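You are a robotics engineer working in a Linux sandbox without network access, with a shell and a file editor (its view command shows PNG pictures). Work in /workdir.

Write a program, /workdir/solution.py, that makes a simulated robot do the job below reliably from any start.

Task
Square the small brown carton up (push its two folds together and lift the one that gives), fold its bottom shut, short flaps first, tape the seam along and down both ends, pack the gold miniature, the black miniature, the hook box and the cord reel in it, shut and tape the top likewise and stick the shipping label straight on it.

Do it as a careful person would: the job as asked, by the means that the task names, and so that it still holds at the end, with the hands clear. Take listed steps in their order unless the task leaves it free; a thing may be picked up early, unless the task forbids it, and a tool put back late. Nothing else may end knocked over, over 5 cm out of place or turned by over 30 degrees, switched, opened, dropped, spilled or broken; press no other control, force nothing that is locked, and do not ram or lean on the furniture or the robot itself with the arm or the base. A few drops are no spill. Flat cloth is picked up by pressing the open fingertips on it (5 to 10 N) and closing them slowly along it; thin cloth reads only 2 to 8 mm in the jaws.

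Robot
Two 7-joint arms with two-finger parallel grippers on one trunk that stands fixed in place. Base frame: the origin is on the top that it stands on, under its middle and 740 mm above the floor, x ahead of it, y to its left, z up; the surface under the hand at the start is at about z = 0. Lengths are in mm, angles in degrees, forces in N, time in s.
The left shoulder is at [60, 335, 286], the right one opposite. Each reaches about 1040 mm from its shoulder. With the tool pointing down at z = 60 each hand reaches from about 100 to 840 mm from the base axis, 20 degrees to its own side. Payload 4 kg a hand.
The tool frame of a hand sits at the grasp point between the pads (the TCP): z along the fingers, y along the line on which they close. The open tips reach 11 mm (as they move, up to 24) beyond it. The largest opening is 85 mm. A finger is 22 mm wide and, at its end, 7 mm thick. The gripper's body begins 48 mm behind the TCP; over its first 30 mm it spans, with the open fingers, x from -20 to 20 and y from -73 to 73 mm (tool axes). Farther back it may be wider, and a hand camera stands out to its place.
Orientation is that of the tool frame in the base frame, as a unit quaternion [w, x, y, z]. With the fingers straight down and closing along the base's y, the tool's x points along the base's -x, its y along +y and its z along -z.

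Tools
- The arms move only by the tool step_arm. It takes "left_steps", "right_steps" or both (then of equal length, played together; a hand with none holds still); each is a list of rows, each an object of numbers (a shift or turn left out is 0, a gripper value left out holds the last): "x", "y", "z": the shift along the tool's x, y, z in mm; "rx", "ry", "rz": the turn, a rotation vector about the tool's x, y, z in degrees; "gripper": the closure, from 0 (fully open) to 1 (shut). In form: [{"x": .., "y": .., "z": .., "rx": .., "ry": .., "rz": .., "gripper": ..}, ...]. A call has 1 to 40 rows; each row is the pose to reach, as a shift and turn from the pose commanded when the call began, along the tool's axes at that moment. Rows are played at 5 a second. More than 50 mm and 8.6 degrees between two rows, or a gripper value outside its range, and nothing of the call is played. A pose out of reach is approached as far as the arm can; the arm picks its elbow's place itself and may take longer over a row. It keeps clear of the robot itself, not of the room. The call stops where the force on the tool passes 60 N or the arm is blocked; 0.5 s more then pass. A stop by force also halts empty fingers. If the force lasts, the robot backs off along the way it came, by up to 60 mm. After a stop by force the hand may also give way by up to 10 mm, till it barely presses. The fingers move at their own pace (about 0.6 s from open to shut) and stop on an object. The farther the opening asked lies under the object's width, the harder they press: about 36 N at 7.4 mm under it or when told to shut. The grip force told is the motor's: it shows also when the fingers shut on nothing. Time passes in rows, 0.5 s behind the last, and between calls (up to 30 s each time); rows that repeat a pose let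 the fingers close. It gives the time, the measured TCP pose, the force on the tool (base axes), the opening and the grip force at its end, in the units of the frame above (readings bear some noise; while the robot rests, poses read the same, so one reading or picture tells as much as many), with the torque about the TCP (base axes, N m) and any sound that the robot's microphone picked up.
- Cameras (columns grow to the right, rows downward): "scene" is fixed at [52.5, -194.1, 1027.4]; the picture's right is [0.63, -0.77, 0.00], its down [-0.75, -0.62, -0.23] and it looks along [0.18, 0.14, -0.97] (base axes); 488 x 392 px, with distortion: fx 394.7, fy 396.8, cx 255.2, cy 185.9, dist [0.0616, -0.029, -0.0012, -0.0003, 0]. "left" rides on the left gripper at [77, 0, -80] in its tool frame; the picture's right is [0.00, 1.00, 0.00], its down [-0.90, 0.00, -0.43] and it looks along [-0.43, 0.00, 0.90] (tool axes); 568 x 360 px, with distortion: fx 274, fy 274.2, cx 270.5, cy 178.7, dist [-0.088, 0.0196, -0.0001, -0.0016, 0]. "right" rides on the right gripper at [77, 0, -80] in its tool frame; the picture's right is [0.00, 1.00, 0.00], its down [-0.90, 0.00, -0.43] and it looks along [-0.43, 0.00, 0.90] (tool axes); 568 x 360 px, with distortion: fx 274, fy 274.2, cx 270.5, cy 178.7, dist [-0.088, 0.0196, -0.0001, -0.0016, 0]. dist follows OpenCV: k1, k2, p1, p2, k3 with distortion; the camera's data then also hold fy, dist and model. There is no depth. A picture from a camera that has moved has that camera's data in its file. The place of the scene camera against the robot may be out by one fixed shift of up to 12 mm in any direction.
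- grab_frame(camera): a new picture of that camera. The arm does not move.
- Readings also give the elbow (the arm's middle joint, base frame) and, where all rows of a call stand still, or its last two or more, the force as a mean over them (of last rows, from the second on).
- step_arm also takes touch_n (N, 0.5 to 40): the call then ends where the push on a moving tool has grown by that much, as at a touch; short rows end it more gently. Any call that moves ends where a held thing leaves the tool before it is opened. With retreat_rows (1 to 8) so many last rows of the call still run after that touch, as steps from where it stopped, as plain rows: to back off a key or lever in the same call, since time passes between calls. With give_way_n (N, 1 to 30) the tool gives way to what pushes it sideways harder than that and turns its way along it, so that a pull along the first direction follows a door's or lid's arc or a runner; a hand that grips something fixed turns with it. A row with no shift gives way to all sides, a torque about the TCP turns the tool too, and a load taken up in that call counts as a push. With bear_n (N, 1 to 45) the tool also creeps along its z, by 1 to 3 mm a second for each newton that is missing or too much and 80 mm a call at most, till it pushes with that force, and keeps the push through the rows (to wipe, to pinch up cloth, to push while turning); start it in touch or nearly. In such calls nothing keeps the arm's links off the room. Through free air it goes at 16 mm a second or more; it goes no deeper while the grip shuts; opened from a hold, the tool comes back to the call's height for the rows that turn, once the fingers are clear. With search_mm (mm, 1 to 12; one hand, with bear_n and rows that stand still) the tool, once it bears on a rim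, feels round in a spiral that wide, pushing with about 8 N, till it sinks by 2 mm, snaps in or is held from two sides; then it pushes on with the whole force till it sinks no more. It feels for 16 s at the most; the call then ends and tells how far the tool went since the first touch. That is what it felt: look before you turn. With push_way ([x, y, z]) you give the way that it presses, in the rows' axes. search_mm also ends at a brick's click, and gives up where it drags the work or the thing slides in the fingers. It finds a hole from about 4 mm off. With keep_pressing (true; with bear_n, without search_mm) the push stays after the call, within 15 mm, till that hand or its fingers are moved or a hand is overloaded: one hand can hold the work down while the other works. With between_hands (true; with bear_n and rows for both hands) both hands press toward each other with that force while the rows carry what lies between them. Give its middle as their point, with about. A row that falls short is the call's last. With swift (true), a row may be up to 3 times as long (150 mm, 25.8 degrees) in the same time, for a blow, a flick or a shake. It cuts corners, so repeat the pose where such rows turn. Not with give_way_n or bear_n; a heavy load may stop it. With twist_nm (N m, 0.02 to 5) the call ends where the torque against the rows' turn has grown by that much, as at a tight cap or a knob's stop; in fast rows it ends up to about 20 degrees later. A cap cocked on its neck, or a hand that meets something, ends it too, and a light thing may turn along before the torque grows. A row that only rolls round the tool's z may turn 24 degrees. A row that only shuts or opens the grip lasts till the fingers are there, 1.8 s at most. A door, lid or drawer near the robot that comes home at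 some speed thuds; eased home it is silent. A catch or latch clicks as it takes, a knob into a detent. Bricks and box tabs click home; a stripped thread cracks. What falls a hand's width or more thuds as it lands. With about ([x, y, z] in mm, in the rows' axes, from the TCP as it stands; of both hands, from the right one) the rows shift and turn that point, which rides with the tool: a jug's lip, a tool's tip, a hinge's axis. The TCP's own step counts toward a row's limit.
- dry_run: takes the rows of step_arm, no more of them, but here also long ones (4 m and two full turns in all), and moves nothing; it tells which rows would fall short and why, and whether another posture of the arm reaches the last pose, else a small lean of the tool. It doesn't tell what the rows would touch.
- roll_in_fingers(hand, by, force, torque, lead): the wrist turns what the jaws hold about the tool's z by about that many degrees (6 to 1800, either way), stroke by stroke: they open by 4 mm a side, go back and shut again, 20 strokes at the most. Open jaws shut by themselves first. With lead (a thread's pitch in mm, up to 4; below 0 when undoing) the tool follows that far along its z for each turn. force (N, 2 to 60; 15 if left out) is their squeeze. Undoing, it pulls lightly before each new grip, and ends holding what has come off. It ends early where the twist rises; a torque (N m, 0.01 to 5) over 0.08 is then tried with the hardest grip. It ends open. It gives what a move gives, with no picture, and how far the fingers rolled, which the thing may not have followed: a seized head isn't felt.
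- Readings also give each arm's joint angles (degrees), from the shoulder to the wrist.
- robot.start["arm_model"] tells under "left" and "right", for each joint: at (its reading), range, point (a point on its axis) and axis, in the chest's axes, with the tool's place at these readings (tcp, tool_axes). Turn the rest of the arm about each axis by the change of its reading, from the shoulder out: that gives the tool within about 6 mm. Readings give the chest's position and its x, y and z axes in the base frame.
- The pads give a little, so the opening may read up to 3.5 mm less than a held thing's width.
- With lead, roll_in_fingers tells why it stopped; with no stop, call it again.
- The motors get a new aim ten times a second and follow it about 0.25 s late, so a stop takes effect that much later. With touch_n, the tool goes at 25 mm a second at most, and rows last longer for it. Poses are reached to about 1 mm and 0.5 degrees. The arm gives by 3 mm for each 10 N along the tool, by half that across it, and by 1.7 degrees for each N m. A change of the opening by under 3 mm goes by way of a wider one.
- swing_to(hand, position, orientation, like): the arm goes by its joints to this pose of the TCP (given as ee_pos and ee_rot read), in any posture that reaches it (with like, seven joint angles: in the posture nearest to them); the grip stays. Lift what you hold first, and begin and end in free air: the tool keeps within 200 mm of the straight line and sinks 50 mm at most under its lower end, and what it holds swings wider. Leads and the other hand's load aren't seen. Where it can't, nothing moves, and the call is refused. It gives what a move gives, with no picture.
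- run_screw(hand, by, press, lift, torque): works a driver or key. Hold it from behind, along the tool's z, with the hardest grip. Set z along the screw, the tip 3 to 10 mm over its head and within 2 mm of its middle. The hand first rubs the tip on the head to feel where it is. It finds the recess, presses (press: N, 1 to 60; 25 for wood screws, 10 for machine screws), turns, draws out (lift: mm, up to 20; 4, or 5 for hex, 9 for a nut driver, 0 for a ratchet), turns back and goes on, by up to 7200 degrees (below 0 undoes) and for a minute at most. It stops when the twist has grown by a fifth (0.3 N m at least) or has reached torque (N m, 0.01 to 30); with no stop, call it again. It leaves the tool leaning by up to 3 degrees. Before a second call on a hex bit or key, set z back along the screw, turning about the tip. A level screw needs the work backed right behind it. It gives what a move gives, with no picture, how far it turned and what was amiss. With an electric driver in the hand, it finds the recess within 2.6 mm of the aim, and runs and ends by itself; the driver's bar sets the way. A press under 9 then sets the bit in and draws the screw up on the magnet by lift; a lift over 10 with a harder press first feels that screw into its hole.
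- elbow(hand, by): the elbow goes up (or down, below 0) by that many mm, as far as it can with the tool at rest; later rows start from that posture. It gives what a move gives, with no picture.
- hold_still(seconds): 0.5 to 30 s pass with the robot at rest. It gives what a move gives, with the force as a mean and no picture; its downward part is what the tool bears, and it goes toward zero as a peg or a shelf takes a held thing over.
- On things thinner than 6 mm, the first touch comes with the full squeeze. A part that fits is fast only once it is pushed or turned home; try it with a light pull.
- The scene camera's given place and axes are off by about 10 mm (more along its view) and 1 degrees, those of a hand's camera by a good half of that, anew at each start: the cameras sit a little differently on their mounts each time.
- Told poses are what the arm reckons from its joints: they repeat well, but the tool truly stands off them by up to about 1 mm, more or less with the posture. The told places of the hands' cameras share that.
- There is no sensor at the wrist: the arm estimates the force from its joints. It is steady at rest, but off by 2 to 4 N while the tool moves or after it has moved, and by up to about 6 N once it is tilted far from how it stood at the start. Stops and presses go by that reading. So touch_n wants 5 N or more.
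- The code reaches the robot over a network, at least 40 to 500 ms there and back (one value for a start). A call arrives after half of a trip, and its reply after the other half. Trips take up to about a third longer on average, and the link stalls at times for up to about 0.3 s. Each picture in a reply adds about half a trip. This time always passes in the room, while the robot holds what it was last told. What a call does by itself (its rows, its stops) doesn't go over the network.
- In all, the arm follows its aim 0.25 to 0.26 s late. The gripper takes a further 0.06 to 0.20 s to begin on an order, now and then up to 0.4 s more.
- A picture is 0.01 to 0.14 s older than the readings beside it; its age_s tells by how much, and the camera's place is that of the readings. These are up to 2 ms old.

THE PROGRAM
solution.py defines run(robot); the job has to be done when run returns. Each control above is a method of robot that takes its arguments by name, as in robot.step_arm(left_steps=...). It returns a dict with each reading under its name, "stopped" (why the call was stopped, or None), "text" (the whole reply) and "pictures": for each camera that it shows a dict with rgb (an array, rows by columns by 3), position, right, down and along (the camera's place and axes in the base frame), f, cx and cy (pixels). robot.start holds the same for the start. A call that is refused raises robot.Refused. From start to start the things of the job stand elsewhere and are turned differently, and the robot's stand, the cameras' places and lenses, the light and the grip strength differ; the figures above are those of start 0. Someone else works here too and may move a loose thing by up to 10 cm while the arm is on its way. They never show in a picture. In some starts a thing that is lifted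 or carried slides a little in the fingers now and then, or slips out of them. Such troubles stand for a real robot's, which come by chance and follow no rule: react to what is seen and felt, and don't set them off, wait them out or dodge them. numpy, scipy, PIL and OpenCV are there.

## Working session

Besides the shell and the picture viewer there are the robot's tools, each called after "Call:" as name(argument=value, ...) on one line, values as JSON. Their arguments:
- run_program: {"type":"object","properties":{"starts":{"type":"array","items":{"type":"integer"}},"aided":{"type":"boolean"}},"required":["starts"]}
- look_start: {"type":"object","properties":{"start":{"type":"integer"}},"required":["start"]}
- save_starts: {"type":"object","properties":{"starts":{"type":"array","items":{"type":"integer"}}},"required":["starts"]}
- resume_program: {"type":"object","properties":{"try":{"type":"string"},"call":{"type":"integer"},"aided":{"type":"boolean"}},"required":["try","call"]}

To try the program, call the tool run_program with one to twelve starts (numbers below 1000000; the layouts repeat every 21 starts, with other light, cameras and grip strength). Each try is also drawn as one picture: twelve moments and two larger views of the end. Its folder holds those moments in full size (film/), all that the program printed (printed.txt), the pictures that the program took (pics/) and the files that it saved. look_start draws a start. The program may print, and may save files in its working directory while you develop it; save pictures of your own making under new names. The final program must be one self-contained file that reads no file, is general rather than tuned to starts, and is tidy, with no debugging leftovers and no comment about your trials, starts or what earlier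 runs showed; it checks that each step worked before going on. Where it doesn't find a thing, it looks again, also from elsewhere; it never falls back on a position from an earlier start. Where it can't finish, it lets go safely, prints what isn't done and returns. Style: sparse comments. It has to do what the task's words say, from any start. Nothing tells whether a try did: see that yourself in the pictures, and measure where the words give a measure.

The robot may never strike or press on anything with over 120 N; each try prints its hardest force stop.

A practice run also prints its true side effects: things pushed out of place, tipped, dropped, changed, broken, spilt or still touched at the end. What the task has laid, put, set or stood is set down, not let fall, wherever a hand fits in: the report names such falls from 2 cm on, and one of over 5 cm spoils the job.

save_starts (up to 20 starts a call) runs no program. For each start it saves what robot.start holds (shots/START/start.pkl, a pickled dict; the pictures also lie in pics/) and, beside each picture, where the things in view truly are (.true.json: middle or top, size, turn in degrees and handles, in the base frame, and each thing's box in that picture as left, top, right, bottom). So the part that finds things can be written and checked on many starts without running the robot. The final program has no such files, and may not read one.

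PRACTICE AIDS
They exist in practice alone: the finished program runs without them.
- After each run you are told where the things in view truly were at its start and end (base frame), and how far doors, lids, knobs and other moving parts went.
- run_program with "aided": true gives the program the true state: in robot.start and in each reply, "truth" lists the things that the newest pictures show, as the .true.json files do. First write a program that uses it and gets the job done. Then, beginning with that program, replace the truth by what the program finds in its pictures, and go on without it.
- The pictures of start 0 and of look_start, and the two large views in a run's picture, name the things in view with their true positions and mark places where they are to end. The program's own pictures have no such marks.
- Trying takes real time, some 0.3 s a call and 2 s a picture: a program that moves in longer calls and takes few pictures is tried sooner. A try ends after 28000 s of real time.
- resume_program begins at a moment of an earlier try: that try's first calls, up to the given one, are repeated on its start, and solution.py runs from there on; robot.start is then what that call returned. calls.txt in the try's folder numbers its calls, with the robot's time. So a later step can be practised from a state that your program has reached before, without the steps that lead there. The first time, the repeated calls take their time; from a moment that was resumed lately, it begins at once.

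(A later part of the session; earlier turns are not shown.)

```bash
cd /workdir; cat src/p5.py
```

```text
# ---------------------------------------------------------------- the job

class Job:
    def __init__(self, robot):
        self.rig = Rig(robot)
        self.flat = self.rise = self.box = self.gun = self.label = self.home = None
        self.on_gun, self.items, self.packed = ON_GUN, {}, {}

    def steps(self):
        return [('look round', self.survey), ('square the carton up', self.square), ('stand it up', self.stand),
                ('shut and tape the bottom', lambda: self.seal(WALLS + FLAP)), ('turn it over', self.turn_over),
                ('pack it', self.pack), ('shut and tape the top', lambda: self.seal(WALLS)),
                ('stick the label on', self.stick_label)]

    def park(self, hand):
        if np.linalg.norm(self.rig.pose(hand)[0] - PARK[hand][0]) > 10:
            self.rig.travel(hand, PARK[hand])

    # ---- finding things

    def seek(self, what, finder, hand, near, radius, views=()):
        """Calls finder(views, near, radius), with more views from elsewhere until it finds the thing."""
        views = list(views)
        found = finder(views, near, radius) if views else None
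        for x, y, z in ((90, 0, 400), (150, -110, 370), (150, 110, 370), (-20, -90, 430), (-20, 90, 430), (230, 0, 340)):
            if found:
                return found
            eyes = [V(near[0] + x + more, near[1] + y, z) for more in (0, 70, 140)]
            if view := self.rig.look_from(hand, eyes, ground(near)):
                views.append(view)
                found = finder(views, near, radius + 100) if len(views) > 1 else None
        if not found:
            raise Trouble(f"the {what} wasn't found")
        return found

    def approach(self, what, finder, thing, hovers, period=180):
        """Brings the hands over a thing, following it if it has been moved, and returns where it is."""
        for _ in range(4):
            poses = hovers(thing)
            for hand, (pose, swivel) in poses.items():
                self.rig.travel(hand, pose, swivel)
            views = [self.rig.look_past_fingers(hand) for hand in poses]
            seen = finder(views, thing.c, 12)
            if seen and seen.off(thing, period) < 9:
                return thing
            thing = self.seek(what, finder, list(poses)[-1], thing.c, 30)
            self.note(what, thing)
        raise Trouble(f"the {what} doesn't stay in one place")

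    def note(self, name, thing):
        """Keeps where a thing is, and the room that it takes."""
        blocks = [thing]
        if name == 'label':
            self.label = thing
            self.rig.things['feeder'] = [thing.part(30, 0, (110, 116, LABEL_Z), -LABEL_Z)]
        elif name == 'tape gun':
            self.gun = thing
            blocks = [Block(thing.at(*HUB[:2]), yaw, (106, 44, 58)) for yaw in range(0, 180, 45)]
            blocks += [thing.part(112, -25, (84, 76, 56)), thing.part(-85, -17, (138, 24, 46))]
        elif name in ITEMS:
            self.items[name] = thing
        self.rig.things[name] = blocks

    def survey(self):
        rig = self.rig
        rig.things = {'unknown': [Block((350, -100, 0), 0, (800, 1100, 105)), Block((620, -150, 0), 0, (260, 700, 265))]}
        views = {h: [rig.view(h, rig.last['pictures'][h])] for h in HANDS}
        rig.move(*[rig.aim[h] + (85,) for h in HANDS])
        for hand in HANDS:
            self.park(other(hand))
            for eye, target, up in SURVEY[hand]:
                if view := rig.look_from(hand, [V(*eye), V(*eye) + 50 * Z], V(*target), [up]):
                    views[hand].append(view)
        left, right = views['left'], views['right']
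        points = calibrate(left + right, list(rig.mounts.values()))
        for hand in HANDS:
            rig.table[hand] = table_colour(views[hand])
            for view in views[hand]:
                view.sort_colours(rig.table[hand])
        self.flat = self.seek('carton', find_flat, 'right', V(150, -180), 190, left + right)
        self.note('carton', self.flat)
        self.note('label', self.seek('label', find_label, 'right', V(330, -330), 170, right))
        self.note('tape gun', self.seek('tape gun', find_gun, 'right', V(160, -500), 170, right))
        for name in ('cord reel', 'gold miniature', 'hook box', 'black miniature'):
            self.note(name, self.seek(name, self.item_finder(name), 'left', V(260, 200), 270, left))
        middle = np.mean([item.c for item in self.items.values()], axis=0)
        self.note('board', self.seek('board', find_board, 'left', middle, 90, left))
        if leaflet := find_leaflet(points):
            rig.things['leaflet'] = leaflet
            del rig.things['unknown']
        else:
            rig.things['leaflet'] = rig.things.pop('unknown')[1:]
        feeder = rig.things['feeder'][0].corners()
        self.home = Block((np.clip(self.label.corners()[:, 0].min() - 38, 222, 243), np.clip(feeder[:, 1].max() + 158, -100, -45), 0), 0, TUBE)

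    def item_finder(self, name, lies=None):
        others = [item for key, item in self.items.items() if key != name]
        lies = lies or [(ITEMS[name][1], BOARD[2])]
        return lambda views, near, radius: find_item(views, name, near, radius, others, lies)

    def view_box(self, hand):
        eyes = [self.box.at(x, SIDE[hand] * y, z) for x, y, z in ((165, 260, 380), (150, 250, 440), (130, 300, 400), (60, 280, 420))]
        return self.rig.look_from(hand, eyes, self.box.at(z=70))

    def view_top(self):
        top = self.box.size[2]
        eyes = [self.box.at(x, y, top + z) for x, y, z in ((0, -230, 270), (0, -260, 250), (40, -290, 290), (70, -290, 230))]
        return self.rig.look_from('right', eyes, self.box.at(z=top - 40))

    def locate(self, shut, hands=HANDS):
        """Finds the standing carton again and returns the views of it."""
        views = [self.view_box(hand) for hand in hands] + [shut and self.view_top()]
        views = list(filter(None, views))
        self.box = self.seek('carton', lambda views, near, radius: find_box(views, self.box, shut, radius),
                             hands[-1], self.box.c, 20, views)
        self.note('carton', self.box)
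        return views

    def set_height(self, height):
        self.box = self.box.part(0, 0, TUBE[:2] + (height,))
        self.note('carton', self.box)

    # ---- squaring and standing up

    def measure_flat(self):
        flat = self.flat
        views = [self.rig.look_from(h, [flat.c + V(x, SIDE[h] * y, z) for x, y, z in ((130, 170, 400), (190, 190, 380), (190, 140, 440))],
                                    flat.at(20, 60 * SIDE[h])) for h in HANDS]
        self.flat = self.seek('carton', find_flat, 'right', flat.c, 120, filter(None, views))
        self.note('carton', self.flat)

    def hover_over_flat(self, *poses):
        """Whether the carton is still in its place once the hands are over it."""
        rig = self.rig
        poses = [shifted(pose, 130 * Z) for pose in poses]
        for hand, pose in zip(HANDS, poses):
            rig.travel(hand, pose)
        rig.move(*poses, hold=1)
        seen = find_flat([rig.look(hand) for hand in HANDS], self.flat.c, 20)
        return seen is not None and seen.off(self.flat) < 16

    def slide(self, goal):
        """Pushes the flat carton over the bench with the left hand's open fingertips on its top."""
        rig, flat = self.rig, self.flat

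        def on_top(at, z):
            return at.put(touching(V(35, 20, z), DOWN, Z, 85))

        self.park('right')
        if self.hover_over_flat(on_top(flat, 0)):
            rig.move(on_top(flat, 25), v=25)
            rig.move(on_top(flat, 6), v=4, hold=2)
            way = [between(flat, goal, k) for k in np.linspace(0, 1.05 + 3 / goal.off(flat), int(goal.off(flat) / 8) + 3)]
            rig.move([on_top(at, 6) for at in way[1:]] + [on_top(way[-2], 14), on_top(goal, 110)])
            self.flat = goal
        self.measure_flat()

    def make_room(self):
        """Returns how to square the carton up, having pushed it to where that can begin."""
        rise, room = plan_rise(self.flat, self.rig.things)
        for _ in range(3):
            if rise.place(0).off(self.flat) < 25:
                now, left = plan_rise(self.flat, self.rig.things, rise)
                if left > min(room - 2, 9):
                    return now
            self.slide(rise.place(0))
        return plan_rise(self.flat, self.rig.things, rise)[0]

    def lift_fold(self, rise):
        """Pushes the two folds together and lifts the left one a little. Returns whether it came."""
        rig, place = self.rig, rise.place(0)
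        left, right = rise.beside()
        rig.move(shifted(left, 20 * Z), shifted(right, 20 * Z), v=25)
        felt = rig.move(shifted(left, 8 * Z), right, v=4, touch_n=10)
        if felt:
            rig.move(shifted(left, -10 * Z), v=2, touch_n=6)
            rise.z = 4 + rig.pose('left')[0][2] - left[0][2]
            felt = rise.z < 7.5
        if felt:
            rig.move(rise.lifting(215, rise.z), rise.stopping(-205), within=place, v=4)
            felt = not rig.move(rise.lifting(185, rise.z), within=place, v=2, touch_n=8)
        if felt:
            rise.fold = (rig.pose('left')[0] - place.put(rise.lifting(0, rise.z))[0]) @ place.R[:, 1]
            rig.move(*rise.hands(0), v=3, hold=2)
            rig.both([rise.hands(a) for a in range(2, 9, 2)], hold=2)
            if self.squeeze(place) > 6:
                return True
        rig.move(*[[shifted(rig.aim[h], place.R @ V(0, y * SIDE[h], z)) for y, z in ((10, 0), (10, 130))] for h in HANDS], v=20)
        return False

    def square(self):
        rig = self.rig
        for _ in range(4):
            rise = self.make_room()
            if self.hover_over_flat(*rise.beside()) and self.lift_fold(rise):
                break
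            self.measure_flat()
        else:
            raise Trouble("the carton's fold didn't rise")
        rig.both([rise.hands(a) for a in np.r_[9:27, 28:51:1.5]], v=12, hold=2)
        if self.squeeze(rise.place(50)) < 1.5:
            raise Trouble("the carton fell flat again")
        rig.both([rise.hands(a) for a in range(52, 91, 2)], v=12, hold=2)
        rig.move(right=rise.leaving())
        # Bent well past square, the creases no longer pull the standing carton flat.
        rig.move([rise.hands(a)[0] for a in range(93, 130, 3)], hold=2)
        rig.move([rise.hands(a)[0] for a in range(126, 89, -3)], hold=2)
        self.rise = rise
        self.note('carton', rise.tube())

    def squeeze(self, at):
        """How far what is between the hands pushes them apart."""
        return (self.rig.give('left') - self.rig.give('right')) @ at.R[:, 1]

    def stand(self):
        """Stands the tube on its top flaps and carries it to the work place."""
        rig, rise, tube, half = self.rig, self.rise, self.rise.tube(), 97
        across = tube.R[:, 1]
        rig.move(right=rise.clamping(113, 0, half + 25)[1])
        rig.move(right=rise.clamping(113, 0, half + 2)[1], v=8)
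        # The lying tube would fall flat, so the left hand turns on the fingertip that holds it.
        (p, R), (goal, turned, _), tilt = rig.aim['left'], rise.clamping(113, 0, half)[0], rot(tube.R[:, 0], -5)
        pad = V(0, 22.5 * np.sign(LIFT[1, 1]), 21)
        way = [(p + (R - Q) @ pad, Q) for Q in (slerp(R, tilt @ turned, k) for k in np.linspace(0, 1, 11)[1:])]
        rig.move(way + [(goal + 13 * across + 15 * Z, tilt @ turned), (goal, turned, 85)], v=15, hold=2)
        rig.move(*rise.clamping(113, 0, half - 4), v=3, hold=2)
        self.check_squeeze(tube)
        turn = [(119 + 146 * np.sin(np.radians(a)) + 113 * np.cos(np.radians(a)), a) for a in range(0, 91, 6)]
        rig.both([rise.clamping(z, a, half - 4) for z, a in turn + [(156, 90)]], v=20, hold=1)
        self.check_squeeze(tube)
        rig.move(*rise.clamping(143, 90, half - 4), v=3, hold=2)
        left, right = rise.clamping(146, 90, half + 20)
        rig.move(left, right, v=5)
        rig.move(shifted(left, 30 * across + 190 * Z), shifted(right, 190 * Z - 10 * across))
        self.box = Block(tube.c, tube.yaw + 90, TUBE)
        self.note('carton', self.box)

        def on_flaps(at, z, width):
            return [at.put((V(95 * s, 0, z), frame(-Z, -s * Y), width)) for s in (1, -1)]

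        for hand, pose in zip(HANDS, on_flaps(self.box, 345, 68)):
            rig.travel(hand, pose)
        rig.move(*on_flaps(self.box, 345, 68), hold=1)
        rig.move(*on_flaps(self.box, 280, 68), v=20)
        rig.move(*on_flaps(self.box, 280, 0), hold=3)
        if min(rig.width(h) for h in HANDS) < 1:
            raise Trouble("the carton's flaps weren't caught")
        way = [between(self.box, self.home, k) for k in np.linspace(0, 1, 15)]
        rig.both([on_flaps(at, 295, 0) for at in way] + [on_flaps(self.home, 280, 0)], v=10, hold=2)
        rig.move(*on_flaps(self.home, 280, 42), hold=2)
        rig.move(*on_flaps(self.home, 345, 42), v=25)
        self.box = self.home
        self.note('carton', self.box)
        self.locate(False)

    def check_squeeze(self, at):
        if self.squeeze(at) < 2:
            raise Trouble("the carton isn't between the hands")

    # ---- shutting and taping

    def fold_short_flaps(self, top):
        """Ends with the left hand's open fingers holding both down."""
        rig, box = self.rig, self.box

        def flap(s, angle, gap=0):
            return on_flap(V(25, 110 * s, top - 3), s * Y, angle, frame(V(-.2, -.62 * s, -1), s * Y), 58, gap)

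        def holding(y, z):
            return touching(V(-25, y, top + z), frame(V(.176, 0, -1), X), Z, 85)

        hover = [shifted(flap(s, 0, 25), 80 * Z) for s in (1, -1)]
        for hand, pose in zip(HANDS, hover):
            rig.travel(hand, box.put(pose))
        rig.move(*hover, within=box, hold=2)
        rig.move(flap(1, 0, 20), flap(-1, 0, 20), within=box, v=20)
        rig.both([(flap(1, a), flap(-1, a)) for a in range(0, 96, 5)], within=box, v=8, hold=2)
        rig.move([flap(1, a) for a in range(90, 30, -10)] + [shifted(flap(1, 40), 95 * Z)], within=box)
        rig.travel('left', box.put(holding(30, 130)))
        rig.move(holding(30, 60), within=box, v=20, hold=1)
        rig.move([holding(67.5 - 58 * np.sin(a), 58 * np.cos(a) - 2) for a in np.radians(range(35, 101, 5))], within=box, v=10, hold=2)
        rig.move(right=[shifted(flap(-1, 95), by) for by in (V(0, -40, 50), V(30, -70, 150))], within=box)
        return [holding(10, 20), holding(20, 130)]

    def fold_long_flaps(self, top, withdraw):
        """Ends with the left hand's open fingers astride the seam."""
        rig, box = self.rig, self.box
        R = frame(V(.34, -.34, -.87), Z)

        def far(angle, gap=0, lean=.78):
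            return on_flap(V(95, -78, top), X, angle, frame(V(-lean, 0, -1), -Y), 58, gap)

        def near(angle, gap=0):
            return on_flap(V(-95, -80, top), -X, angle, R, 62, gap)

        def astride(width, z):
            return touching(V(0, -49, top + z) - unit(X + Y) * (85 - width) / 2, R, Z, width)

        rig.travel('right', box.put(shifted(far(0, 25, .5), 70 * Z)))
        rig.move(right=[shifted(far(0, 25, .5), 70 * Z), far(0, 20)], within=box, v=20)
        rig.move(right=[far(a) for a in range(0, 91, 5)] + [far(90, -4)], within=box, v=8, hold=2)
        if withdraw:
            rig.move(withdraw, within=box, v=25)
        else:
            rig.travel('left', box.put(shifted(near(0, 25), 70 * Z)))
        rig.move([shifted(near(0, 25), 70 * Z), near(0, 20)], within=box, v=25)
        rig.move([near(a) for a in range(0, 91, 5)], within=box, v=8, hold=2)
        rig.move([astride(width, 6) for width in (15, 30, 45, 60, 72, 85)] + [astride(85, -2)], within=box, v=6, hold=2)
        rig.move(right=[shifted(far(90), by) for by in (V(25, 0, 30), V(50, -80, 130))], within=box)
        self.set_height(top)

    def gun_pose(self, gun):
        """The right hand's pose that gives the held gun this pose."""
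        return gun[0] + gun[1] @ self.on_gun[0], gun[1] @ self.on_gun[1]

    def fetch_gun(self):
        rig = self.rig
        self.on_gun = ON_GUN

        def hand(gun, z):
            return self.gun_pose((gun.at(z=GUN_Z + z), gun.R))

        self.park('right')
        gun = self.approach('tape gun', find_gun, self.gun, lambda at: {'right': (hand(at, 160), -35)}, 360)
        rig.move(right=hand(gun, 55) + (55,), v=25)
        if not rig.move(right=hand(gun, 0), v=5, touch_n=12) or not 17 < rig.grip('right', 0) < 27:
            raise Trouble("the tape gun's handle wasn't caught")
        self.hub = hub_in_hand(rig.look('right'), rig.pose('right'))
        rig.load['right'] = gun_balls(*ON_GUN)
        del rig.things['tape gun']
        rig.move(right=hand(gun, 160), v=25)
        self.park('right')

    def stow_gun(self):
        rig = self.rig

        def hand(z):
            return self.gun_pose((self.gun.at(z=GUN_Z + z), self.gun.R))

        self.park('right')
        rig.travel('right', hand(160), -35)
        rig.move(right=hand(15), v=25)
        rig.move(right=hand(-1), v=3, hold=2)
        rig.load['right'] = NOTHING
        rig.grip('right', 55)
        rig.move(right=hand(160), v=25)
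        self.note('tape gun', self.gun)
        self.park('right')

    def follow_gun(self):
        """Allows for how the gun has slid in the fingers."""
        rig = self.rig
        now = hub_in_hand(rig.look('right'), rig.pose('right'))
        if now is not None and self.hub is not None:
            slide = now - self.hub
            back = rot(Y, -slide[3])
            self.on_gun = ON_GUN[0] - back @ slide[:3], back @ ON_GUN[1]
            rig.load['right'] = gun_balls(*self.on_gun)

    def tape(self, top):
        """Runs the gun up the left end, along the seam and down the right end, and cuts."""
        rig, box = self.rig, self.box

        def gun(y, z, steep):
            return self.gun_pose(gun_at(y, top + z, steep))

        def press(y, z, steep, give):
            """Moves the roller in from y until the end wall pushes it back by give; returns its aim."""
            side = np.sign(y)
            for _ in range(8):
                rig.move(right=gun(y, z, steep), within=box, v=3, hold=2)
                missing = give - side * rig.give('right', (ROLLER - self.on_gun[0]) @ self.on_gun[1]) @ box.R[:, 1]
                if missing < .7:
                    return y
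                y -= side * min(1.2 * missing, 5)
            raise Trouble("the tape gun didn't meet the carton")

        def holding(z):
            return touching(V(0, 80, top + z), frame(V(0, -.3, -1), Y), Z, 85)

        rig.travel('right', box.put(gun(TUBE[1] / 2 + 50, 30, 82)), -40 if top > 150 else -20)
        self.follow_gun()
        astride = shifted(rig.aim['left'], -4 * Z)
        rig.move(astride, box.put(gun(TUBE[1] / 2 + 28, -52, 82)), v=20)
        start = press(TUBE[1] / 2 + 8, -52, 82, 9)
        end = start - TUBE[1]
        rig.move(right=[gun(start, -12, 82), gun(start + 2, -5, 82)], within=box, v=6)
        corner = [gun(start - 1 + 9 * np.cos(a), 9 * np.sin(a) - 2, 82) for a in np.radians([22, 45, 67, 90])]
        rig.move(right=corner + [gun(start - 14, 7, 80), gun(start - 29, 7, 78)], within=box, v=4, hold=1)
        rig.move([shifted(astride, box.R @ by) for by in (V(-20, 0, 40), V(-100, -10, 70), V(-120, 100, 90), V(-100, 230, 110))])
        rig.move(right=[gun(40, 7, 70), gun(-40, 7, 55), gun(end + 19, 7, 40)], within=box, v=8, hold=1)
        rig.travel('left', box.put(holding(90)))
        rig.move([holding(40), holding(10)], within=box, v=15)
        rig.move(holding(-8), within=box, v=4, hold=2)
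        # A flap may overhang the wall, and the roller would wedge on it.
        corner = [gun(end - y, z, 20) for y, z in ((2, 9), (8, 7), (13, 3), (16, -4), (16, -18))]
        rig.move(right=[gun(end + 8, 8, 22)] + corner, within=box, v=4, w=4)
        end = press(end - 11, -22, 20, 5)
        rig.move(right=gun(end, -58, 20), within=box, v=4, hold=1)
        rig.move(right=[gun(end - 1, -56, 50), gun(end - 3, -56, 58)], within=box, w=3.5, hold=2)
        rig.move(right=[gun(end - 33, -45, 58), gun(end - 53, 0, 60)], within=box, v=10)
        rig.move([holding(40), holding(130)], within=box)

    def seal(self, top):
        self.fold_long_flaps(top, self.fold_short_flaps(top))
        self.locate(True, ['right'])
        self.fetch_gun()
        self.tape(top)
        self.stow_gun()
        views = self.locate(True)
        self.tabs = [tape_on_end(views, self.box, s) for s in (1, -1)]

    # ---- turning over and packing

    def turn_over(self):
        """The right hand's open fingers turn the carton about the left hand's fingertips."""
        rig, box = self.rig, self.box
        middle, half = box.size[2] / 2, TUBE[1] / 2

        def hands(at, z, angle, pitch, gap):
            Q = rot(Y, angle)
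            return (at.put(touching(z * Z + Q @ (12.5 * Z) + (half + gap) * Y, frame(V(-.35, -.45, -1), Y), Y)),
                    at.put(rolling(z * Z + Q @ (19.5 * Z) - (half + gap) * Y, rot(X, -pitch) @ Q @ frame(Y, -Z), -Y, 85)))

        hover = [shifted(pose, 110 * Z) for pose in hands(box, middle, 0, 25, 25)]
        for hand, pose in zip(HANDS, hover):
            rig.travel(hand, pose)
        rig.move(*hover, hold=2)
        rig.move(*hands(box, middle, 0, 25, 25), v=25)
        rig.move(*hands(box, middle, 0, 25, 2), v=8)
        rig.move(*hands(box, middle, 0, 25, -4), v=3, hold=2)
        self.check_squeeze(box)
        way = [hands(box, middle + (170 - middle) * k, 0, 25 * (1 - k), -4) for k in np.linspace(0, 1, 9)[1:]]
        way += [hands(between(box, self.home, k), 170, 180 * k, 0, -4) for k in np.linspace(0, 1, 31)[1:]]
        way += [hands(self.home, 170 + (middle - 162) * k, 180, 22 * k, -4) for k in np.linspace(0, 1, 9)[1:]]
        rig.both(way, hold=1)
        self.check_squeeze(self.home)
        rig.move(*hands(self.home, middle - 1, 180, 22, -4), v=3, hold=2)
        left, right = hands(self.home, middle, 180, 22, 15)
        rig.move(left, right, v=4)
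        rig.move(shifted(left, 170 * Z), shifted(right, V(20, -40, 70)), v=25)
        self.box = self.home
        self.set_height(WALLS + FLAP)
        self.locate(False)

    def grasp(self, name, item, hold):
        """The hand, its axes and the elbow's swivel that suit best for picking the thing up and putting it in the carton."""
        rig = self.rig
        turns = range(0, 360, 30) if item.size[0] == item.size[1] else (0, 180)
        blocks = [b for key, thing in rig.things.items() for b in thing if key not in (name, 'board')] + ROOM
        options = []
        for hand, turn, swivel in product(HANDS, turns, (0, -20, 20)):
            R = rot(Z, item.yaw + turn) @ DOWN
            (q, margin), (_, above) = (posture(hand, item.at(z=z), R, swivel) for z in (hold, 290))
            A = arm_balls(hand, q, min(item.size[1] + 22, 85))
            room = min([block_gap(A, b) for b in blocks] + [ball_gap(A, MAST), ball_gap(A[:-14], np.vstack([A[-7:], *COLUMNS.values()])) - 25])
            if min(margin, above) > 3 and room > -2:
                effort = .2 * abs(q[6] - rig.joints(hand)[6]) + abs(swivel) - 20 * SIDE[hand]
                options.append((8 * min(room, 15) + 5 * min(margin, above, 15) - effort, hand, R, swivel))
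        if not options:
            raise Trouble(f'neither hand can get at the {name}')
        return max(options, key=lambda o: o[0])[1:]

    def pack_one(self, name):
        rig, box = self.rig, self.box
        item = self.items[name]
        width, height = item.size[1:]
        hold = height - 8 if height > 60 else reach(width) + 3
        spot = packing_place(name, item.size, hold, list(self.packed.values()))
        hand, R, swivel = self.grasp(name, item, hold)
        self.park(other(hand))
        rig.travel(hand, (ground(item.c, 290), R), swivel)
        rig.go(hand, (item.at(z=hold + 110), R, 85), hold=1)
        seen = self.item_finder(name, [(item.size, item.c[2])])([rig.look(hand)], item.c, 12)
        if not seen or np.linalg.norm(seen.c - item.c) > 12:
            rig.go(hand, (ground(item.c, 290), R))
            raise Slipped(f"the {name} isn't where it was")
        if item.size[0] != item.size[1]:
            R = rot(Z, wrap(seen.yaw - item.yaw, 180)) @ R
        rig.go(hand, (seen.at(z=height + 30), R, min(width + 22, 85)), v=25, hold=1)
        if not rig.go(hand, (seen.at(z=hold), R), v=5, touch_n=10) or abs(rig.grip(hand, width - 9) - width + 1) > 4:
            rig.grip(hand, min(width + 22, 85))
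            rig.go(hand, (ground(item.c, 290), R))
            raise Slipped(f"the {name} wasn't caught")
        del rig.things[name]
        rig.load[hand] = np.array([(x, 0, hold - width / 2, width * .6) for x in np.linspace(-.5, .5, 5) * (item.size[0] - width)])
        over = WALLS + FLAP + 30 + hold
        rig.go(hand, [(seen.at(z=hold + 15), R), (ground(seen.c, over), R)], v=35)
        p, R = box.put(spot.put((hold * Z, DOWN)))
        rig.travel(hand, (ground(p, over), R))
        rig.go(hand, (p + 25 * Z, R), v=25)
        rig.go(hand, (p - 1.5 * Z, R), v=3, touch_n=8)
        if rig.width(hand) < width - 5:
            raise Slipped(f'the {name} slipped out of the {hand} hand')
        rig.load[hand] = NOTHING
        rig.grip(hand, min(width + 8, 85))
        rig.go(hand, [(p + 45 * Z, R), (box.at(spot.c[0] / 2, spot.c[1], 260), R)], v=25)
        self.packed[name] = spot
        del self.items[name]

    def find_again(self, name, near):
        """Looks for a thing that has been moved or has fallen, in the carton too."""
        self.rig.things.pop(name, None)
        lies = list(product(ways_to_lie(name), (0, BOARD[2])))
        item = self.seek(name, self.item_finder(name, lies), 'left', near, 120)
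        if self.box.distance(item.at(z=20)) < 0:
            self.packed[name] = Block((item.c - self.box.c) @ self.box.R, item.yaw - self.box.yaw, item.size)
            del self.items[name]
        else:
            self.note(name, item)

    def pack(self):
        rig = self.rig
        for name in ITEMS:
            for _ in range(6):
                if name in self.packed:
                    break
                try:
                    self.pack_one(name)
                except Slipped as slip:
                    print(slip)
                    near = self.items[name].c
                    for hand in HANDS:
                        if len(rig.load[hand]):
                            near, rig.load[hand] = (near + rig.pose(hand)[0]) / 2, NOTHING
                            rig.go(hand, (ground(rig.aim[hand][0], 290), rig.aim[hand][1]))
                        rig.grip(hand, 85)
                    self.park('right')
                    self.find_again(name, near)
            if name not in self.packed:
                raise Trouble(f"the {name} couldn't be packed")
        self.locate(False)

    # ---- the label

    def stick_label(self):
        rig, box = self.rig, self.box
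        top, length = box.size[2], LABEL[0]
        self.note('label', self.seek('label', find_label, 'right', self.label.c, 20))
        rig.travel('right', (V(380, -560, 330), DOWN))
        label = self.label

        def edge(x, z, width, y=0):
            return pinching(V(x - length / 2, y, z), width)

        rig.travel('left', label.put(edge(0, 120, 30, 70)))
        rig.move([edge(0, 100, 30, 70), edge(-14, 25, 30, 10), edge(-12, -2, 30)], within=label, v=25, hold=1)
        rig.move([edge(0, 0, 30), edge(3, 8, 30), edge(10, 20, 30)], within=label, v=3, hold=1)
        rig.move([edge(10, 20, width) for width in (24, 18, 12, 6, 0)], within=label, hold=3)
        rig.move([edge(x, z, 0) for x, z in ((14, 30), (25, 55), (35, 85), (40, 115), (40, 170))], within=label, v=5, hold=2)
        goal = Block(box.at(-48, 0, top), box.yaw - 90, LABEL)

        def laying(lying, z=0, width=0):
            """The hand when that much of the label, from its free end, lies on the carton."""
            rest = length - lying
            return pinching(V(length / 2 - lying - rest * .545, 0, rest * .84 + z), width)

        rig.move(laying(0, 50), within=goal, v=15, w=4, hold=3)
        rig.look('right')
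        rig.move(laying(0, 8), within=goal, v=10, hold=3)
        rig.move([laying(s) for s in (0, 45, 88)], within=goal, v=4, hold=2)

        def pressing(x, y, z):
            return touching(V(x, y, z), frame(V(-.2, -.35, -1), X), Z)

        rig.travel('right', goal.put(pressing(15, 0, 90)))
        rig.look('right')
        rig.move(right=[pressing(15, 0, 40), pressing(15, 0, 10)], within=goal, v=15)
        rig.move(right=pressing(15, 0, -4), within=goal, v=3, hold=2)
        rig.move(laying(88, 0, 20), within=goal, hold=3)
        rig.move([shifted(laying(88, 0, 20), by) for by in (V(-25, 0, 0), V(-60, 0, 10))], within=goal, v=4, hold=1)
        rig.move(shifted(laying(88, 0, 20), V(-80, 0, 120)), pressing(15, 0, 120), within=goal)
        rig.look('right')
        self.park('left')
        for y in (0, -20, 20, -36, 36):
            rig.move(right=[pressing(45, y, 15), pressing(45, y, -4)], within=goal, v=10)
            rig.move(right=[pressing(-54, y, -4), pressing(-54, y, 15)], within=goal, v=10)
        rig.move(right=pressing(0, 0, 150), within=goal)
        self.view_box('right')


def run(robot):
    job = Job(robot)
    steps = job.steps()
    for k, (_, step) in enumerate(steps):
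        try:
            step()
        except Trouble as trouble:
            print(f"Stopped: {trouble}. Not done: {', '.join(name for name, _ in steps[k:])}.")
            return
```

```bash
cd /workdir; cat src/p3.py; cat src/p4.py
```

```text
# ---------------------------------------------------------------- moving and looking

MAST = np.array([(0, 0, z, 52) for z in (10, 45)] + [(x, 0, 101, 26) for x in (50, 25, 0, -25, -50)]
                + [(-.2 * z, 0, 110 + z, 20) for z in range(0, 700, 25)])
BRACKET = Block((14, 0, 92), 0, (120, 48, 19))
COLUMNS = {h: np.array([(60, 330 * SIDE[h], z, 48) for z in range(65, 300, 28)]) for h in HANDS}
ROOM = [BRACKET, Block((300, -800, 0), 0, (2000, 200, 2000)), Block((850, 0, 0), 0, (200, 2000, 2000)),
        Block((630, 0, 785), 0, (600, 2000, 600))]
NOTHING = np.zeros((0, 4))


def other(hand):
    return HANDS[hand == 'left']


def ball_gap(A, B):
    return (np.linalg.norm(A[:, None, :3] - B[:, :3], axis=2) - A[:, 3:] - B[:, 3]).min()


def block_gap(balls, block):
    return (block.distance(balls[:, :3]) - balls[:, 3]).min()


class Rig:
    """The robot, what it was last told, what it carries and what stands round it."""

    def __init__(self, robot):
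        self.robot, self.last = robot, robot.start
        self.aim = {h: self.pose(h) for h in HANDS}
        self.load = {h: NOTHING for h in HANDS}
        self.mounts = {h: np.zeros(6) for h in HANDS}
        self.table, self.things = {}, {}
        self.random = np.random.default_rng(0)

    def pose(self, hand):
        w, x, y, z = self.last[hand + '_ee_rot']
        return V(*self.last[hand + '_ee_pos']), Rotation.from_quat([x, y, z, w]).as_matrix()

    def joints(self, hand):
        return V(*self.last[hand + '_joint angles'])

    def width(self, hand):
        return self.last[hand + '_grip_width']

    def give(self, hand, point=(0, 0, 0)):
        """How far a point of the tool is pushed from where it was told to be."""
        (p, R), (p0, R0) = self.pose(hand), self.aim[hand]
        return p - p0 + (R - R0) @ point

    def balls(self, hand, q=None):
        q = self.joints(hand) if q is None else q
        return np.vstack([placed(self.load[hand], *forward(hand, q)[:2]), arm_balls(hand, q, self.width(hand))])

    def gaps(self, hand, q, rest):
        """Clearances of the arm at q, each less its safety margin; rest: the balls of the other arm."""
        A = self.balls(hand, q)
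        blocks = ROOM + [b for thing in self.things.values() for b in thing]
        return np.array([ball_gap(A, rest) - 50, ball_gap(A[:-14], np.vstack([A[-7:], COLUMNS[hand]])) - 35,
                         ball_gap(A, np.vstack([MAST, COLUMNS[other(hand)]])) - 35, (A[:, 2] - A[:, 3]).min() - 30]
                        + [block_gap(A, b) - 25 for b in blocks])

    def clearance(self, hand, q):
        return self.gaps(hand, q, self.balls(other(hand))).min()

    def move(self, left=None, right=None, v=40, w=7.5, hold=0, within=None, **options):
        """Goes straight through poses (place, axes[, opening]), by v mm and w degrees a row at most.

        Returns False if a touch that was asked for ended the move."""
        ways = {h: way if isinstance(way, list) else [way] for h, way in zip(HANDS, (left, right)) if way is not None}
        if within:
            ways = {h: [within.put(pose) for pose in way] for h, way in ways.items()}
        rows = [{h: self.aim[h] for h in ways}]
        for k in range(max(map(len, ways.values()))):
            begin, end = rows[-1], {h: way[min(k, len(way) - 1)] for h, way in ways.items()}
            n = int(max(max(np.linalg.norm(end[h][0] - begin[h][0]) / v,
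                            np.linalg.norm(rvec(begin[h][1].T @ end[h][1])) / w) for h in ways) - 1e-6) + 1
            rows += [{h: (begin[h][0] + (end[h][0] - begin[h][0]) * i / n, slerp(begin[h][1], end[h][1], i / n)) + end[h][2:]
                      for h in ways} for i in range(1, n + 1)]
        rows, failures = rows[1:] + rows[-1:] * hold, 0
        while rows:
            steps = {h + '_steps': [self.row(h, row[h]) for row in rows[:40]] for h in ways}
            try:
                self.last = self.robot.step_arm(**steps, **options)
            except self.robot.Refused as refusal:
                raise Trouble(f'a move was refused: {refusal}')
            stopped = self.last['stopped']
            short = re.findall(r'(left|right) hand out of reach[^:]*: row (\d+)', self.last['text'])
            done = int(short[0][1]) if short else min(len(rows), 40)
            resting = {h: self.aim[h] for h in HANDS if h not in ways}
            self.aim.update({h: rows[done - 1][h][:2] for h in ways})
            self.aim.update({h: self.pose(h) for h in HANDS if stopped or h in dict(short)})
            if short and not stopped:
                failures += 1
                if failures > 3 or any(np.linalg.norm(self.aim[h][0] - rows[done - 1][h][0]) > 15 for h in ways):
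                    raise Trouble(f'the {short[0][0]} hand fell short')
            if not stopped:
                rows = rows[done:]
            elif self.let_go(stopped):
                rest = rows[max(int(re.search(r'row (\d+)', stopped)[1]) - 1, 0):]
                return self.move(**resting, **{h: [row[h] for row in rest] for h in ways}, v=48, w=8.4, **options)
            elif 'touch_n' in options:
                return False
            else:
                raise Trouble(f'the arm was stopped {stopped}')
            if any(np.linalg.norm(self.give(h)) > 25 for h in ways):
                self.aim.update({h: self.pose(h) for h in ways})
                raise Trouble('the arms were in each other\'s way')
        return True

    def both(self, pairs, **options):
        return self.move(*map(list, zip(*pairs)), **options)

    def go(self, hand, way, **options):
        return self.move(**{hand: way}, **options)

    def grip(self, hand, width):
        self.go(hand, self.aim[hand] + (width,), hold=2)
        return self.width(hand)

    def row(self, hand, pose):
        p, R = self.aim[hand]
        row = dict(zip(('x', 'y', 'z', 'rx', 'ry', 'rz'), np.r_[R.T @ (pose[0] - p), rvec(R.T @ pose[1])].tolist()))
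        if len(pose) > 2:
            row['gripper'] = float(np.clip(1 - pose[2] / 85, 0, 1))
        return row

    def let_go(self, stopped):
        """Whether a stop only tells that the fingers came off something that they weren't carrying."""
        if 'held thing left' not in stopped:
            return False
        for hand in HANDS:
            if len(self.load[hand]) and other(hand) + ' hand' not in stopped:
                raise Slipped(f'the load slipped out of the {hand} hand')
        return True

    def swing(self, hand, q, pose=None):
        p, R = pose[:2] if pose else forward(hand, q)[:2]
        x, y, z, w = Rotation.from_matrix(R).as_quat().tolist()
        self.last = self.robot.swing_to(hand=hand, position=p.tolist(), orientation=[w, x, y, z], like=q.tolist())
        stopped = self.last['stopped']
        self.aim.update({h: self.pose(h) for h in HANDS} if stopped else {hand: (p, R)})
        if stopped and not self.let_go(stopped):
            raise Trouble(f'the arm was stopped {stopped}')
        if stopped:
            self.swing(hand, q, pose)

    def route(self, hand, goal, detour):
        """Joint angles to go through, clear of all that is known."""
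        start, rest = self.joints(hand), self.balls(other(hand))
        need = np.minimum(0, np.minimum(self.gaps(hand, start, rest), self.gaps(hand, goal, rest)) - 3)

        def free(q):
            return (np.minimum(LOW, start) <= q).all() and (q <= np.maximum(HIGH, start)).all() and (self.gaps(hand, q, rest) >= need).all()

        def joined(a, b):
            ks = np.linspace(0, 1, int(np.abs(b - a).max() / 3) + 2)[1:-1]
            return all(free(a + (b - a) * k) for k in self.random.permutation(ks))

        def cost(a, b):
            return np.linalg.norm((a - b) * (1, 1, .8, 1, .5, .5, .3))

        if not detour and joined(start, goal):
            return [goal]
        nodes = [start, goal]
        for q, by in product((start, goal), (70 * Z, 150 * Z, 250 * Z, V(90, 0, 90))):
            p, R = forward(hand, q)[:2]
            nodes.append(inverse(hand, p + by, R, q)[0])
        for spread in np.linspace(5, 35, 110):
            a, b = self.random.choice(10, 2, replace=False)
            nodes.append(nodes[a] + (nodes[b] - nodes[a]) * self.random.random() + self.random.normal(0, spread, 7))
        nodes = nodes[:2] + [q for q in nodes[2:] if free(q)]
        heap, done = [(0, 0, [0])], set()
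        while heap:
            _, length, path = heappop(heap)
            if path[-1] in done or path == [0, 1] or path[1:] and not joined(nodes[path[-2]], nodes[path[-1]]):
                continue
            if path[-1] == 1:
                return [nodes[k] for k in path[1:]]
            done.add(path[-1])
            for k in set(range(len(nodes))) - done:
                further = length + cost(nodes[path[-1]], nodes[k]) + 10
                heappush(heap, (further + cost(nodes[k], goal), further, path + [k]))

    def travel(self, hand, pose, swivel=0):
        """Goes to a pose through free air, ending in the arm's usual posture."""
        goal, margin = posture(hand, *pose[:2], swivel)
        if margin < 0:
            raise Trouble(f'a place is out of reach of the {hand} hand')
        for attempt in range(5):
            try:
                for q in self.route(hand, goal, attempt > 1) or ():
                    start = self.joints(hand)
                    n = int(np.abs(q - start)[:6].max() / (20 if attempt else 50)) + 1
                    for k in range(1, n + 1):
                        self.swing(hand, start + (q - start) * k / n, pose if q is goal and k == n else None)
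                    if q is goal:
                        return
            except self.robot.Refused:
                pass
        raise Trouble(f'the {hand} arm found no way')

    def view(self, hand, picture):
        view = View(picture, self.mounts[hand])
        fingers = placed(hand_balls(self.width(hand))[:19], *self.pose(hand))
        view.hide(np.vstack([fingers + (0, 0, 0, 4), self.balls(other(hand)) + (0, 0, 0, 8), MAST + (0, 0, 0, 4)]
                            + [c + (0, 0, 0, 7) for c in COLUMNS.values()]))
        if hand in self.table:
            view.sort_colours(self.table[hand])
        return view

    def look(self, hand):
        return self.view(hand, self.robot.grab_frame(camera=hand)['pictures'][hand])

    def look_past_fingers(self, hand):
        if self.width(hand) < 80 and not len(self.load[hand]):
            self.grip(hand, 85)
        return self.look(hand)

    def look_from(self, hand, eyes, target, ups=(X, Y, -Y, -X)):
        """A view of target from the first of the eyes that the camera can get to, or None."""
        for eye in eyes:
            options = []
            for up in ups:
                if np.linalg.norm(np.cross(unit(target - eye), unit(up))) > .4:
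                    pose = looking(eye, target, up)
                    q, margin = posture(hand, *pose)
                    if margin > 6 and self.clearance(hand, q) > -5:
                        options.append((np.linalg.norm((q - self.joints(hand)) * (1, 1, 1, 1, 1, 1, .5)), pose))
            if options:
                self.travel(hand, min(options, key=lambda o: o[0])[1])
                return self.look_past_fingers(hand)


# ---------------------------------------------------------------- hand poses for the single steps

DOWN = frame(-Z, X)
PARK = {'left': (V(300, 470, 300), DOWN), 'right': (V(300, -400, 330), DOWN)}
SURVEY = {'left': [((400, 150, 400), (220, 170, 0), X), ((260, 190, 400), (260, 170, 0), X),
                   ((300, 230, 330), (480, -50, 80), Z), ((330, 200, 430), (330, 120, 0), V(.3, -1, 0)),
                   ((330, 100, 420), (330, 170, 0), V(-.3, -1, 0))],
          'right': [((330, -470, 380), (230, -470, 0), X), ((330, -130, 430), (180, -170, 0), X),
                    ((300, -420, 320), (470, -130, 80), Z), ((280, -300, 430), (300, -230, 0), V(.3, 1, 0)),
                    ((300, -100, 420), (300, -220, 0), V(-.3, 1, 0))]}
LIFT = frame(V(0, -.3, -1), X)
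FLOOR = 8
SLOTS = {'gold miniature': (19.5, -45, 90), 'black miniature': (-19.5, -45, 90),
         'hook box': (0, 55, -90), 'cord reel': (0, 55, -90)}


def on_flap(hinge, out, angle, R, radius, gap=0):
    """Shut fingertips on the outside of a flap that is folded in by angle."""
    c, s = np.cos(np.radians(angle)), np.sin(np.radians(angle))
    normal = c * out + s * Z
    return rolling(hinge + radius * (c * Z - s * out) + (2 + gap) * normal, R, normal)


def gun_at(y, z, steep):
    """The tape gun with its roller at y and z over the seam, and its handle ahead and raised by steep."""
    G = frame(X, V(0, np.cos(np.radians(steep)), -np.sin(np.radians(steep))))
    return V(0, y, z) - G @ ROLLER, G


def pinching(edge, width, pitch=50):
    """The left hand at the edge of a label that runs along x; its lower pad stays put as the fingers shut."""
    Q = rot(Y, pitch)
    R = frame(Q @ rot(Z, -42) @ X, -Q @ rot(Z, -42) @ Y)
    return edge + Q @ V(11, 0, width / 2) - 24 * R[:, 2], R, width


def gun_balls(p, R):
    """The tape gun as balls in the frame of a tool that has the pose p, R on it."""
    balls = np.array([(x, -17, 0, 18) for x in range(-140, -20, 24)] + [(*c, 0, 34) for c in circle(27, *HUB[:2])[::3]]
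                     + [(x, y, z, 14) for x, y in ((100, -32), (125, -20), (140, -49)) for z in (-16, 16)], float)
    return np.c_[(balls[:, :3] - p) @ R, balls[:, 3]]


def packing_place(name, size, hold, packed):
    """A steady place in the carton's frame where the hand fits in, as near as may be to the thing's usual one."""
    walls = [Block((145 * s, 0, 0), 0, (100, 400, 200)) for s in (-1, 1)] + [Block((0, 160 * s, 0), 0, (400, 100, 200)) for s in (-1, 1)]
    usual = SLOTS[name]
    places = [usual] + list(product(range(-60, 61, 10), range(-75, 76, 10), (90, -90)))
    for x, y, yaw in sorted(places, key=lambda p: np.linalg.norm(np.subtract(p, usual) * (1, 1, .1))):
        under = [b for b in packed if b.gap(Block((x, y, 0), yaw, (size[0], size[1], 200))) < 3]
        z = max([FLOOR] + [b.c[2] + b.size[2] for b in under])
        steady = not under or any(b.c[2] + b.size[2] == z and b.part(0, 0, b.size - (24, 24, 0)).distance(V(x, y, z)) < 1 for b in under)
        spot = Block((x, y, z), yaw, size)
        hand = placed(hand_balls(min(size[1] + 8, 85)), *spot.put((hold * Z, DOWN)))
        if (steady and z + size[2] < 94 and min(spot.gap(b) for b in walls) > 6
                and min(block_gap(hand, b) for b in walls + packed) > 1):
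            return spot
    raise Trouble(f'there is no room for the {name}')


def ways_to_lie(name):
    a, b, c = ITEMS[name][1]
    return [(a, b, c), (a, c, b)] + ([] if name == 'cord reel' else [(max(b, c), min(b, c), a)])


class Rise:
    """How the flat carton slides while it is squared up, and how the hands stand to it meanwhile.

    In the sliding frame the left fold stays at y = 205 and the right fold comes toward it."""
    ANGLES = (0, 8, 14, 20, 26, 33, 41, 50, 62, 76, 90)
    USUAL = V(20, 38, -.68, .02, -.78, .55, -.9, .55, 18)
    LEAST, MOST = V(-30, 0, -1, 0, -1, .25, -1.3, .4, 0), V(40, 42, 0, .4, 0, 1, 0, 1.2, 25)

    def __init__(self, x):
        self.x, self.knots, self.fold, self.z = x, x[:12].reshape(4, 3), 203, 3
        self.left_x, self.right_x = x[12:14]
        self.leans = [frame(V(a, b, -1), -Y) for a, b in x[14:20].reshape(3, 2)]
        self.pitch = x[20]

    def place(self, angle):
        x, y, yaw = (np.interp(angle, (8, 26, 50, 90), column) for column in self.knots.T)
        return Block((x, y, 0), yaw, FLAT)

    def tube(self):
        return self.place(90).part(0, self.fold - 97, (TUBE[2], TUBE[0], TUBE[1]))

    def lifting(self, y, z):
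        """The half-open left hand with the pad of its outer finger at y and the tip at z."""
        return V(self.left_x, y, z) - LIFT @ V(0, 22.5 * np.sign(LIFT[1, 1]), 21), LIFT, 45

    def stopping(self, y, z=6, k=0):
        R = slerp(*self.leans[:2], k)
        return V(self.right_x, y, z) - R @ V(-11, 0, 24), R, 0

    def beside(self):
        return self.place(0).put(self.lifting(215, 3)), self.place(0).put(self.stopping(-213))

    def hands(self, angle):
        """From 90 degrees on the left hand goes on alone; its inner finger then presses the carton on to the bench."""
        squeeze = np.interp(angle, [4, 10, 18, 33, 50, 70, 90], [9.2, 6.3, 4.2, 2.9, 1.7, 1, 0])
        k, at = np.interp(angle, [30, 90], [0, 1]), self.place(angle)
        t, pushed = np.radians(angle), np.radians(min(angle, 90))
        return (at.put(self.lifting(self.fold - squeeze + 220 * (np.cos(t) - np.cos(pushed)),
                                    self.z + 220 * np.sin(t) - np.interp(angle, [20, 70, 90], [0, 3, 11]))),
                at.put(self.stopping(squeeze - 205 + 220 * (1 - np.cos(pushed)), 6 + 8 * k, k)))

    def leaving(self):
        return [self.place(90).put(self.stopping(y, z, 1)) for y, z in ((-7, 45), (-22, 130), (-37, 265))]

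    def clamping(self, z, angle, half):
        """Both hands on the tube's side walls as it turns upright: the left turns it, the right is a pivot."""
        Q, tube = rot(Y, angle), self.tube()
        P = z * Z + Q @ V(-28, 0, 52)
        return (tube.put(rolling(P + half * Y, Q @ rot(Z, self.pitch * angle / 90) @ frame(-Y, X), Y, 85)),
                tube.put(touching(P - half * Y, self.leans[2], -Y)))

    def outside(self, P, angle):
        """How far points are outside the carton."""
        at, t = self.place(angle), np.radians(angle)
        x, y, z = ((P - at.c) @ at.R).T
        y = y - 205 + 220 * np.cos(np.radians(min(angle, 90)))
        slant, over = y * np.sin(t) - z * np.cos(t), 220 * np.cos(t)
        return np.max([np.abs(x) - 146, z - 220 * np.sin(t) - 10, slant, -slant - 190 * np.sin(t) - 6,
                       y - max(over, 0), min(over, 0) - 190 - y], 0)


def edge_points(block):
    C = block.corners()
    return np.vstack([np.linspace(C[i], C[j], int(np.linalg.norm(C[i] - C[j]) / 14) + 2)
                      for i, j in combinations(range(8), 2) if i ^ j in (1, 2, 4)])


def plan_rise(flat, things, like=None):
    """The Rise that keeps carton and hands clearest of everything, and its least clearance.

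    It may begin somewhere else, unless it is to be like an earlier one."""
    blocks = [b for name, thing in things.items() for b in thing if name != 'carton'] + [BRACKET]
    column = np.vstack([np.c_[circle(48, 60, -330), np.full(24, z)] for z in range(40, 240, 25)])
    points = np.vstack([edge_points(b) for b in blocks[:-1]] + [column])
    points = points[(points[:, 0] < 600) & (points[:, 2] < 240) & (np.abs(points[:, 1] + 100) < 380)]
    bracket = edge_points(BRACKET)
    fixed = np.vstack([*COLUMNS.values(), MAST[2:12]])
    balls = {width: hand_balls(width)[6:] for width in (0, 45, 85)}
    here = V(*flat.c[:2], flat.yaw)

    def rise_of(x):
        return Rise(np.r_[here if like else x[:3], x[3:]])

    def clearances(x):
        rise = rise_of(x)
        at, standing = rise.place(0), rise.tube().part(0, 0, (TUBE[1], TUBE[0], TUBE[2]))
        pairs = [rise.hands(a) for a in Rise.ANGLES] + [rise.beside()]
        pairs += [(pairs[0][0], pose) for pose in rise.leaving()]
        pairs += [rise.clamping(*a) for a in ((113, 0, 120), (232, 0, 93), (260, 90, 93), (146, 90, 115))]
        gaps = [rise.outside(points, a).min() + 3 for a in Rise.ANGLES + (110, 129)] + [standing.distance(points).min()]
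        # A flap that brushes the bracket gives way.
        gaps += [rise.outside(bracket, a).min() + 8 for a in Rise.ANGLES]
        gaps += [between(flat, at, k).distance(points).min() + 12 for k in (.4, .7)]
        for hand, poses in zip(HANDS, zip(*pairs)):
            B = np.array([placed(balls[width], p, R) for p, R, width in poses])
            gaps += list((np.min([b.distance(B[..., :3]) for b in blocks], 0) - B[..., 3]).min(1))
            gaps += list((np.linalg.norm(B[:, :, None, :3] - fixed[:, :3], axis=3) - B[..., 3:] - fixed[:, 3]).min((1, 2)) - 20)
            gaps += list(np.linalg.norm(B[:, -1, :3] - JOINTS[1] * V(1, SIDE[hand], 1), axis=1) - 240)
        return np.array(gaps + [(rise.outside(b[6:, :3], a) - b[6:, 3]).min() + 6 for b, a in zip(B, Rise.ANGLES)])

    def misfit(x):
        knots = np.vstack([here, rise_of(x).knots]) * (1, 1, 4)
        return np.r_[np.maximum(16 - clearances(x), 0) ** 1.5 / 2, .02 * np.diff(knots, axis=0).ravel(), .02 * (knots[-1] - (190, -135, -100)),
                     2 * (x[12:] - Rise.USUAL) / (Rise.MOST - Rise.LEAST)]

    guesses = [np.r_[first, (first + 3 * V(*end)) / 4, end, end - V(19, 33, 0), Rise.USUAL]
               for first, end in product((here, V(185, -135, -25)), ((205, -120, -30), (235, -60, -20), (230, -80, -42)))]
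    fits = []
    for x in [like.x] if like else guesses:
        fits.append(least_squares(misfit, x, bounds=(np.r_[[-np.inf] * 12, Rise.LEAST], np.r_[[np.inf] * 12, Rise.MOST]), max_nfev=30, ftol=.004,
                                  x_scale=np.r_[[40, 40, 10] * 4, (Rise.MOST - Rise.LEAST) / 3], diff_step=1e-3))
        if clearances(fits[-1].x).min() > 12:
            break
    x = min(fits, key=lambda fit: fit.cost).x
    return rise_of(x), clearances(x).min()
```

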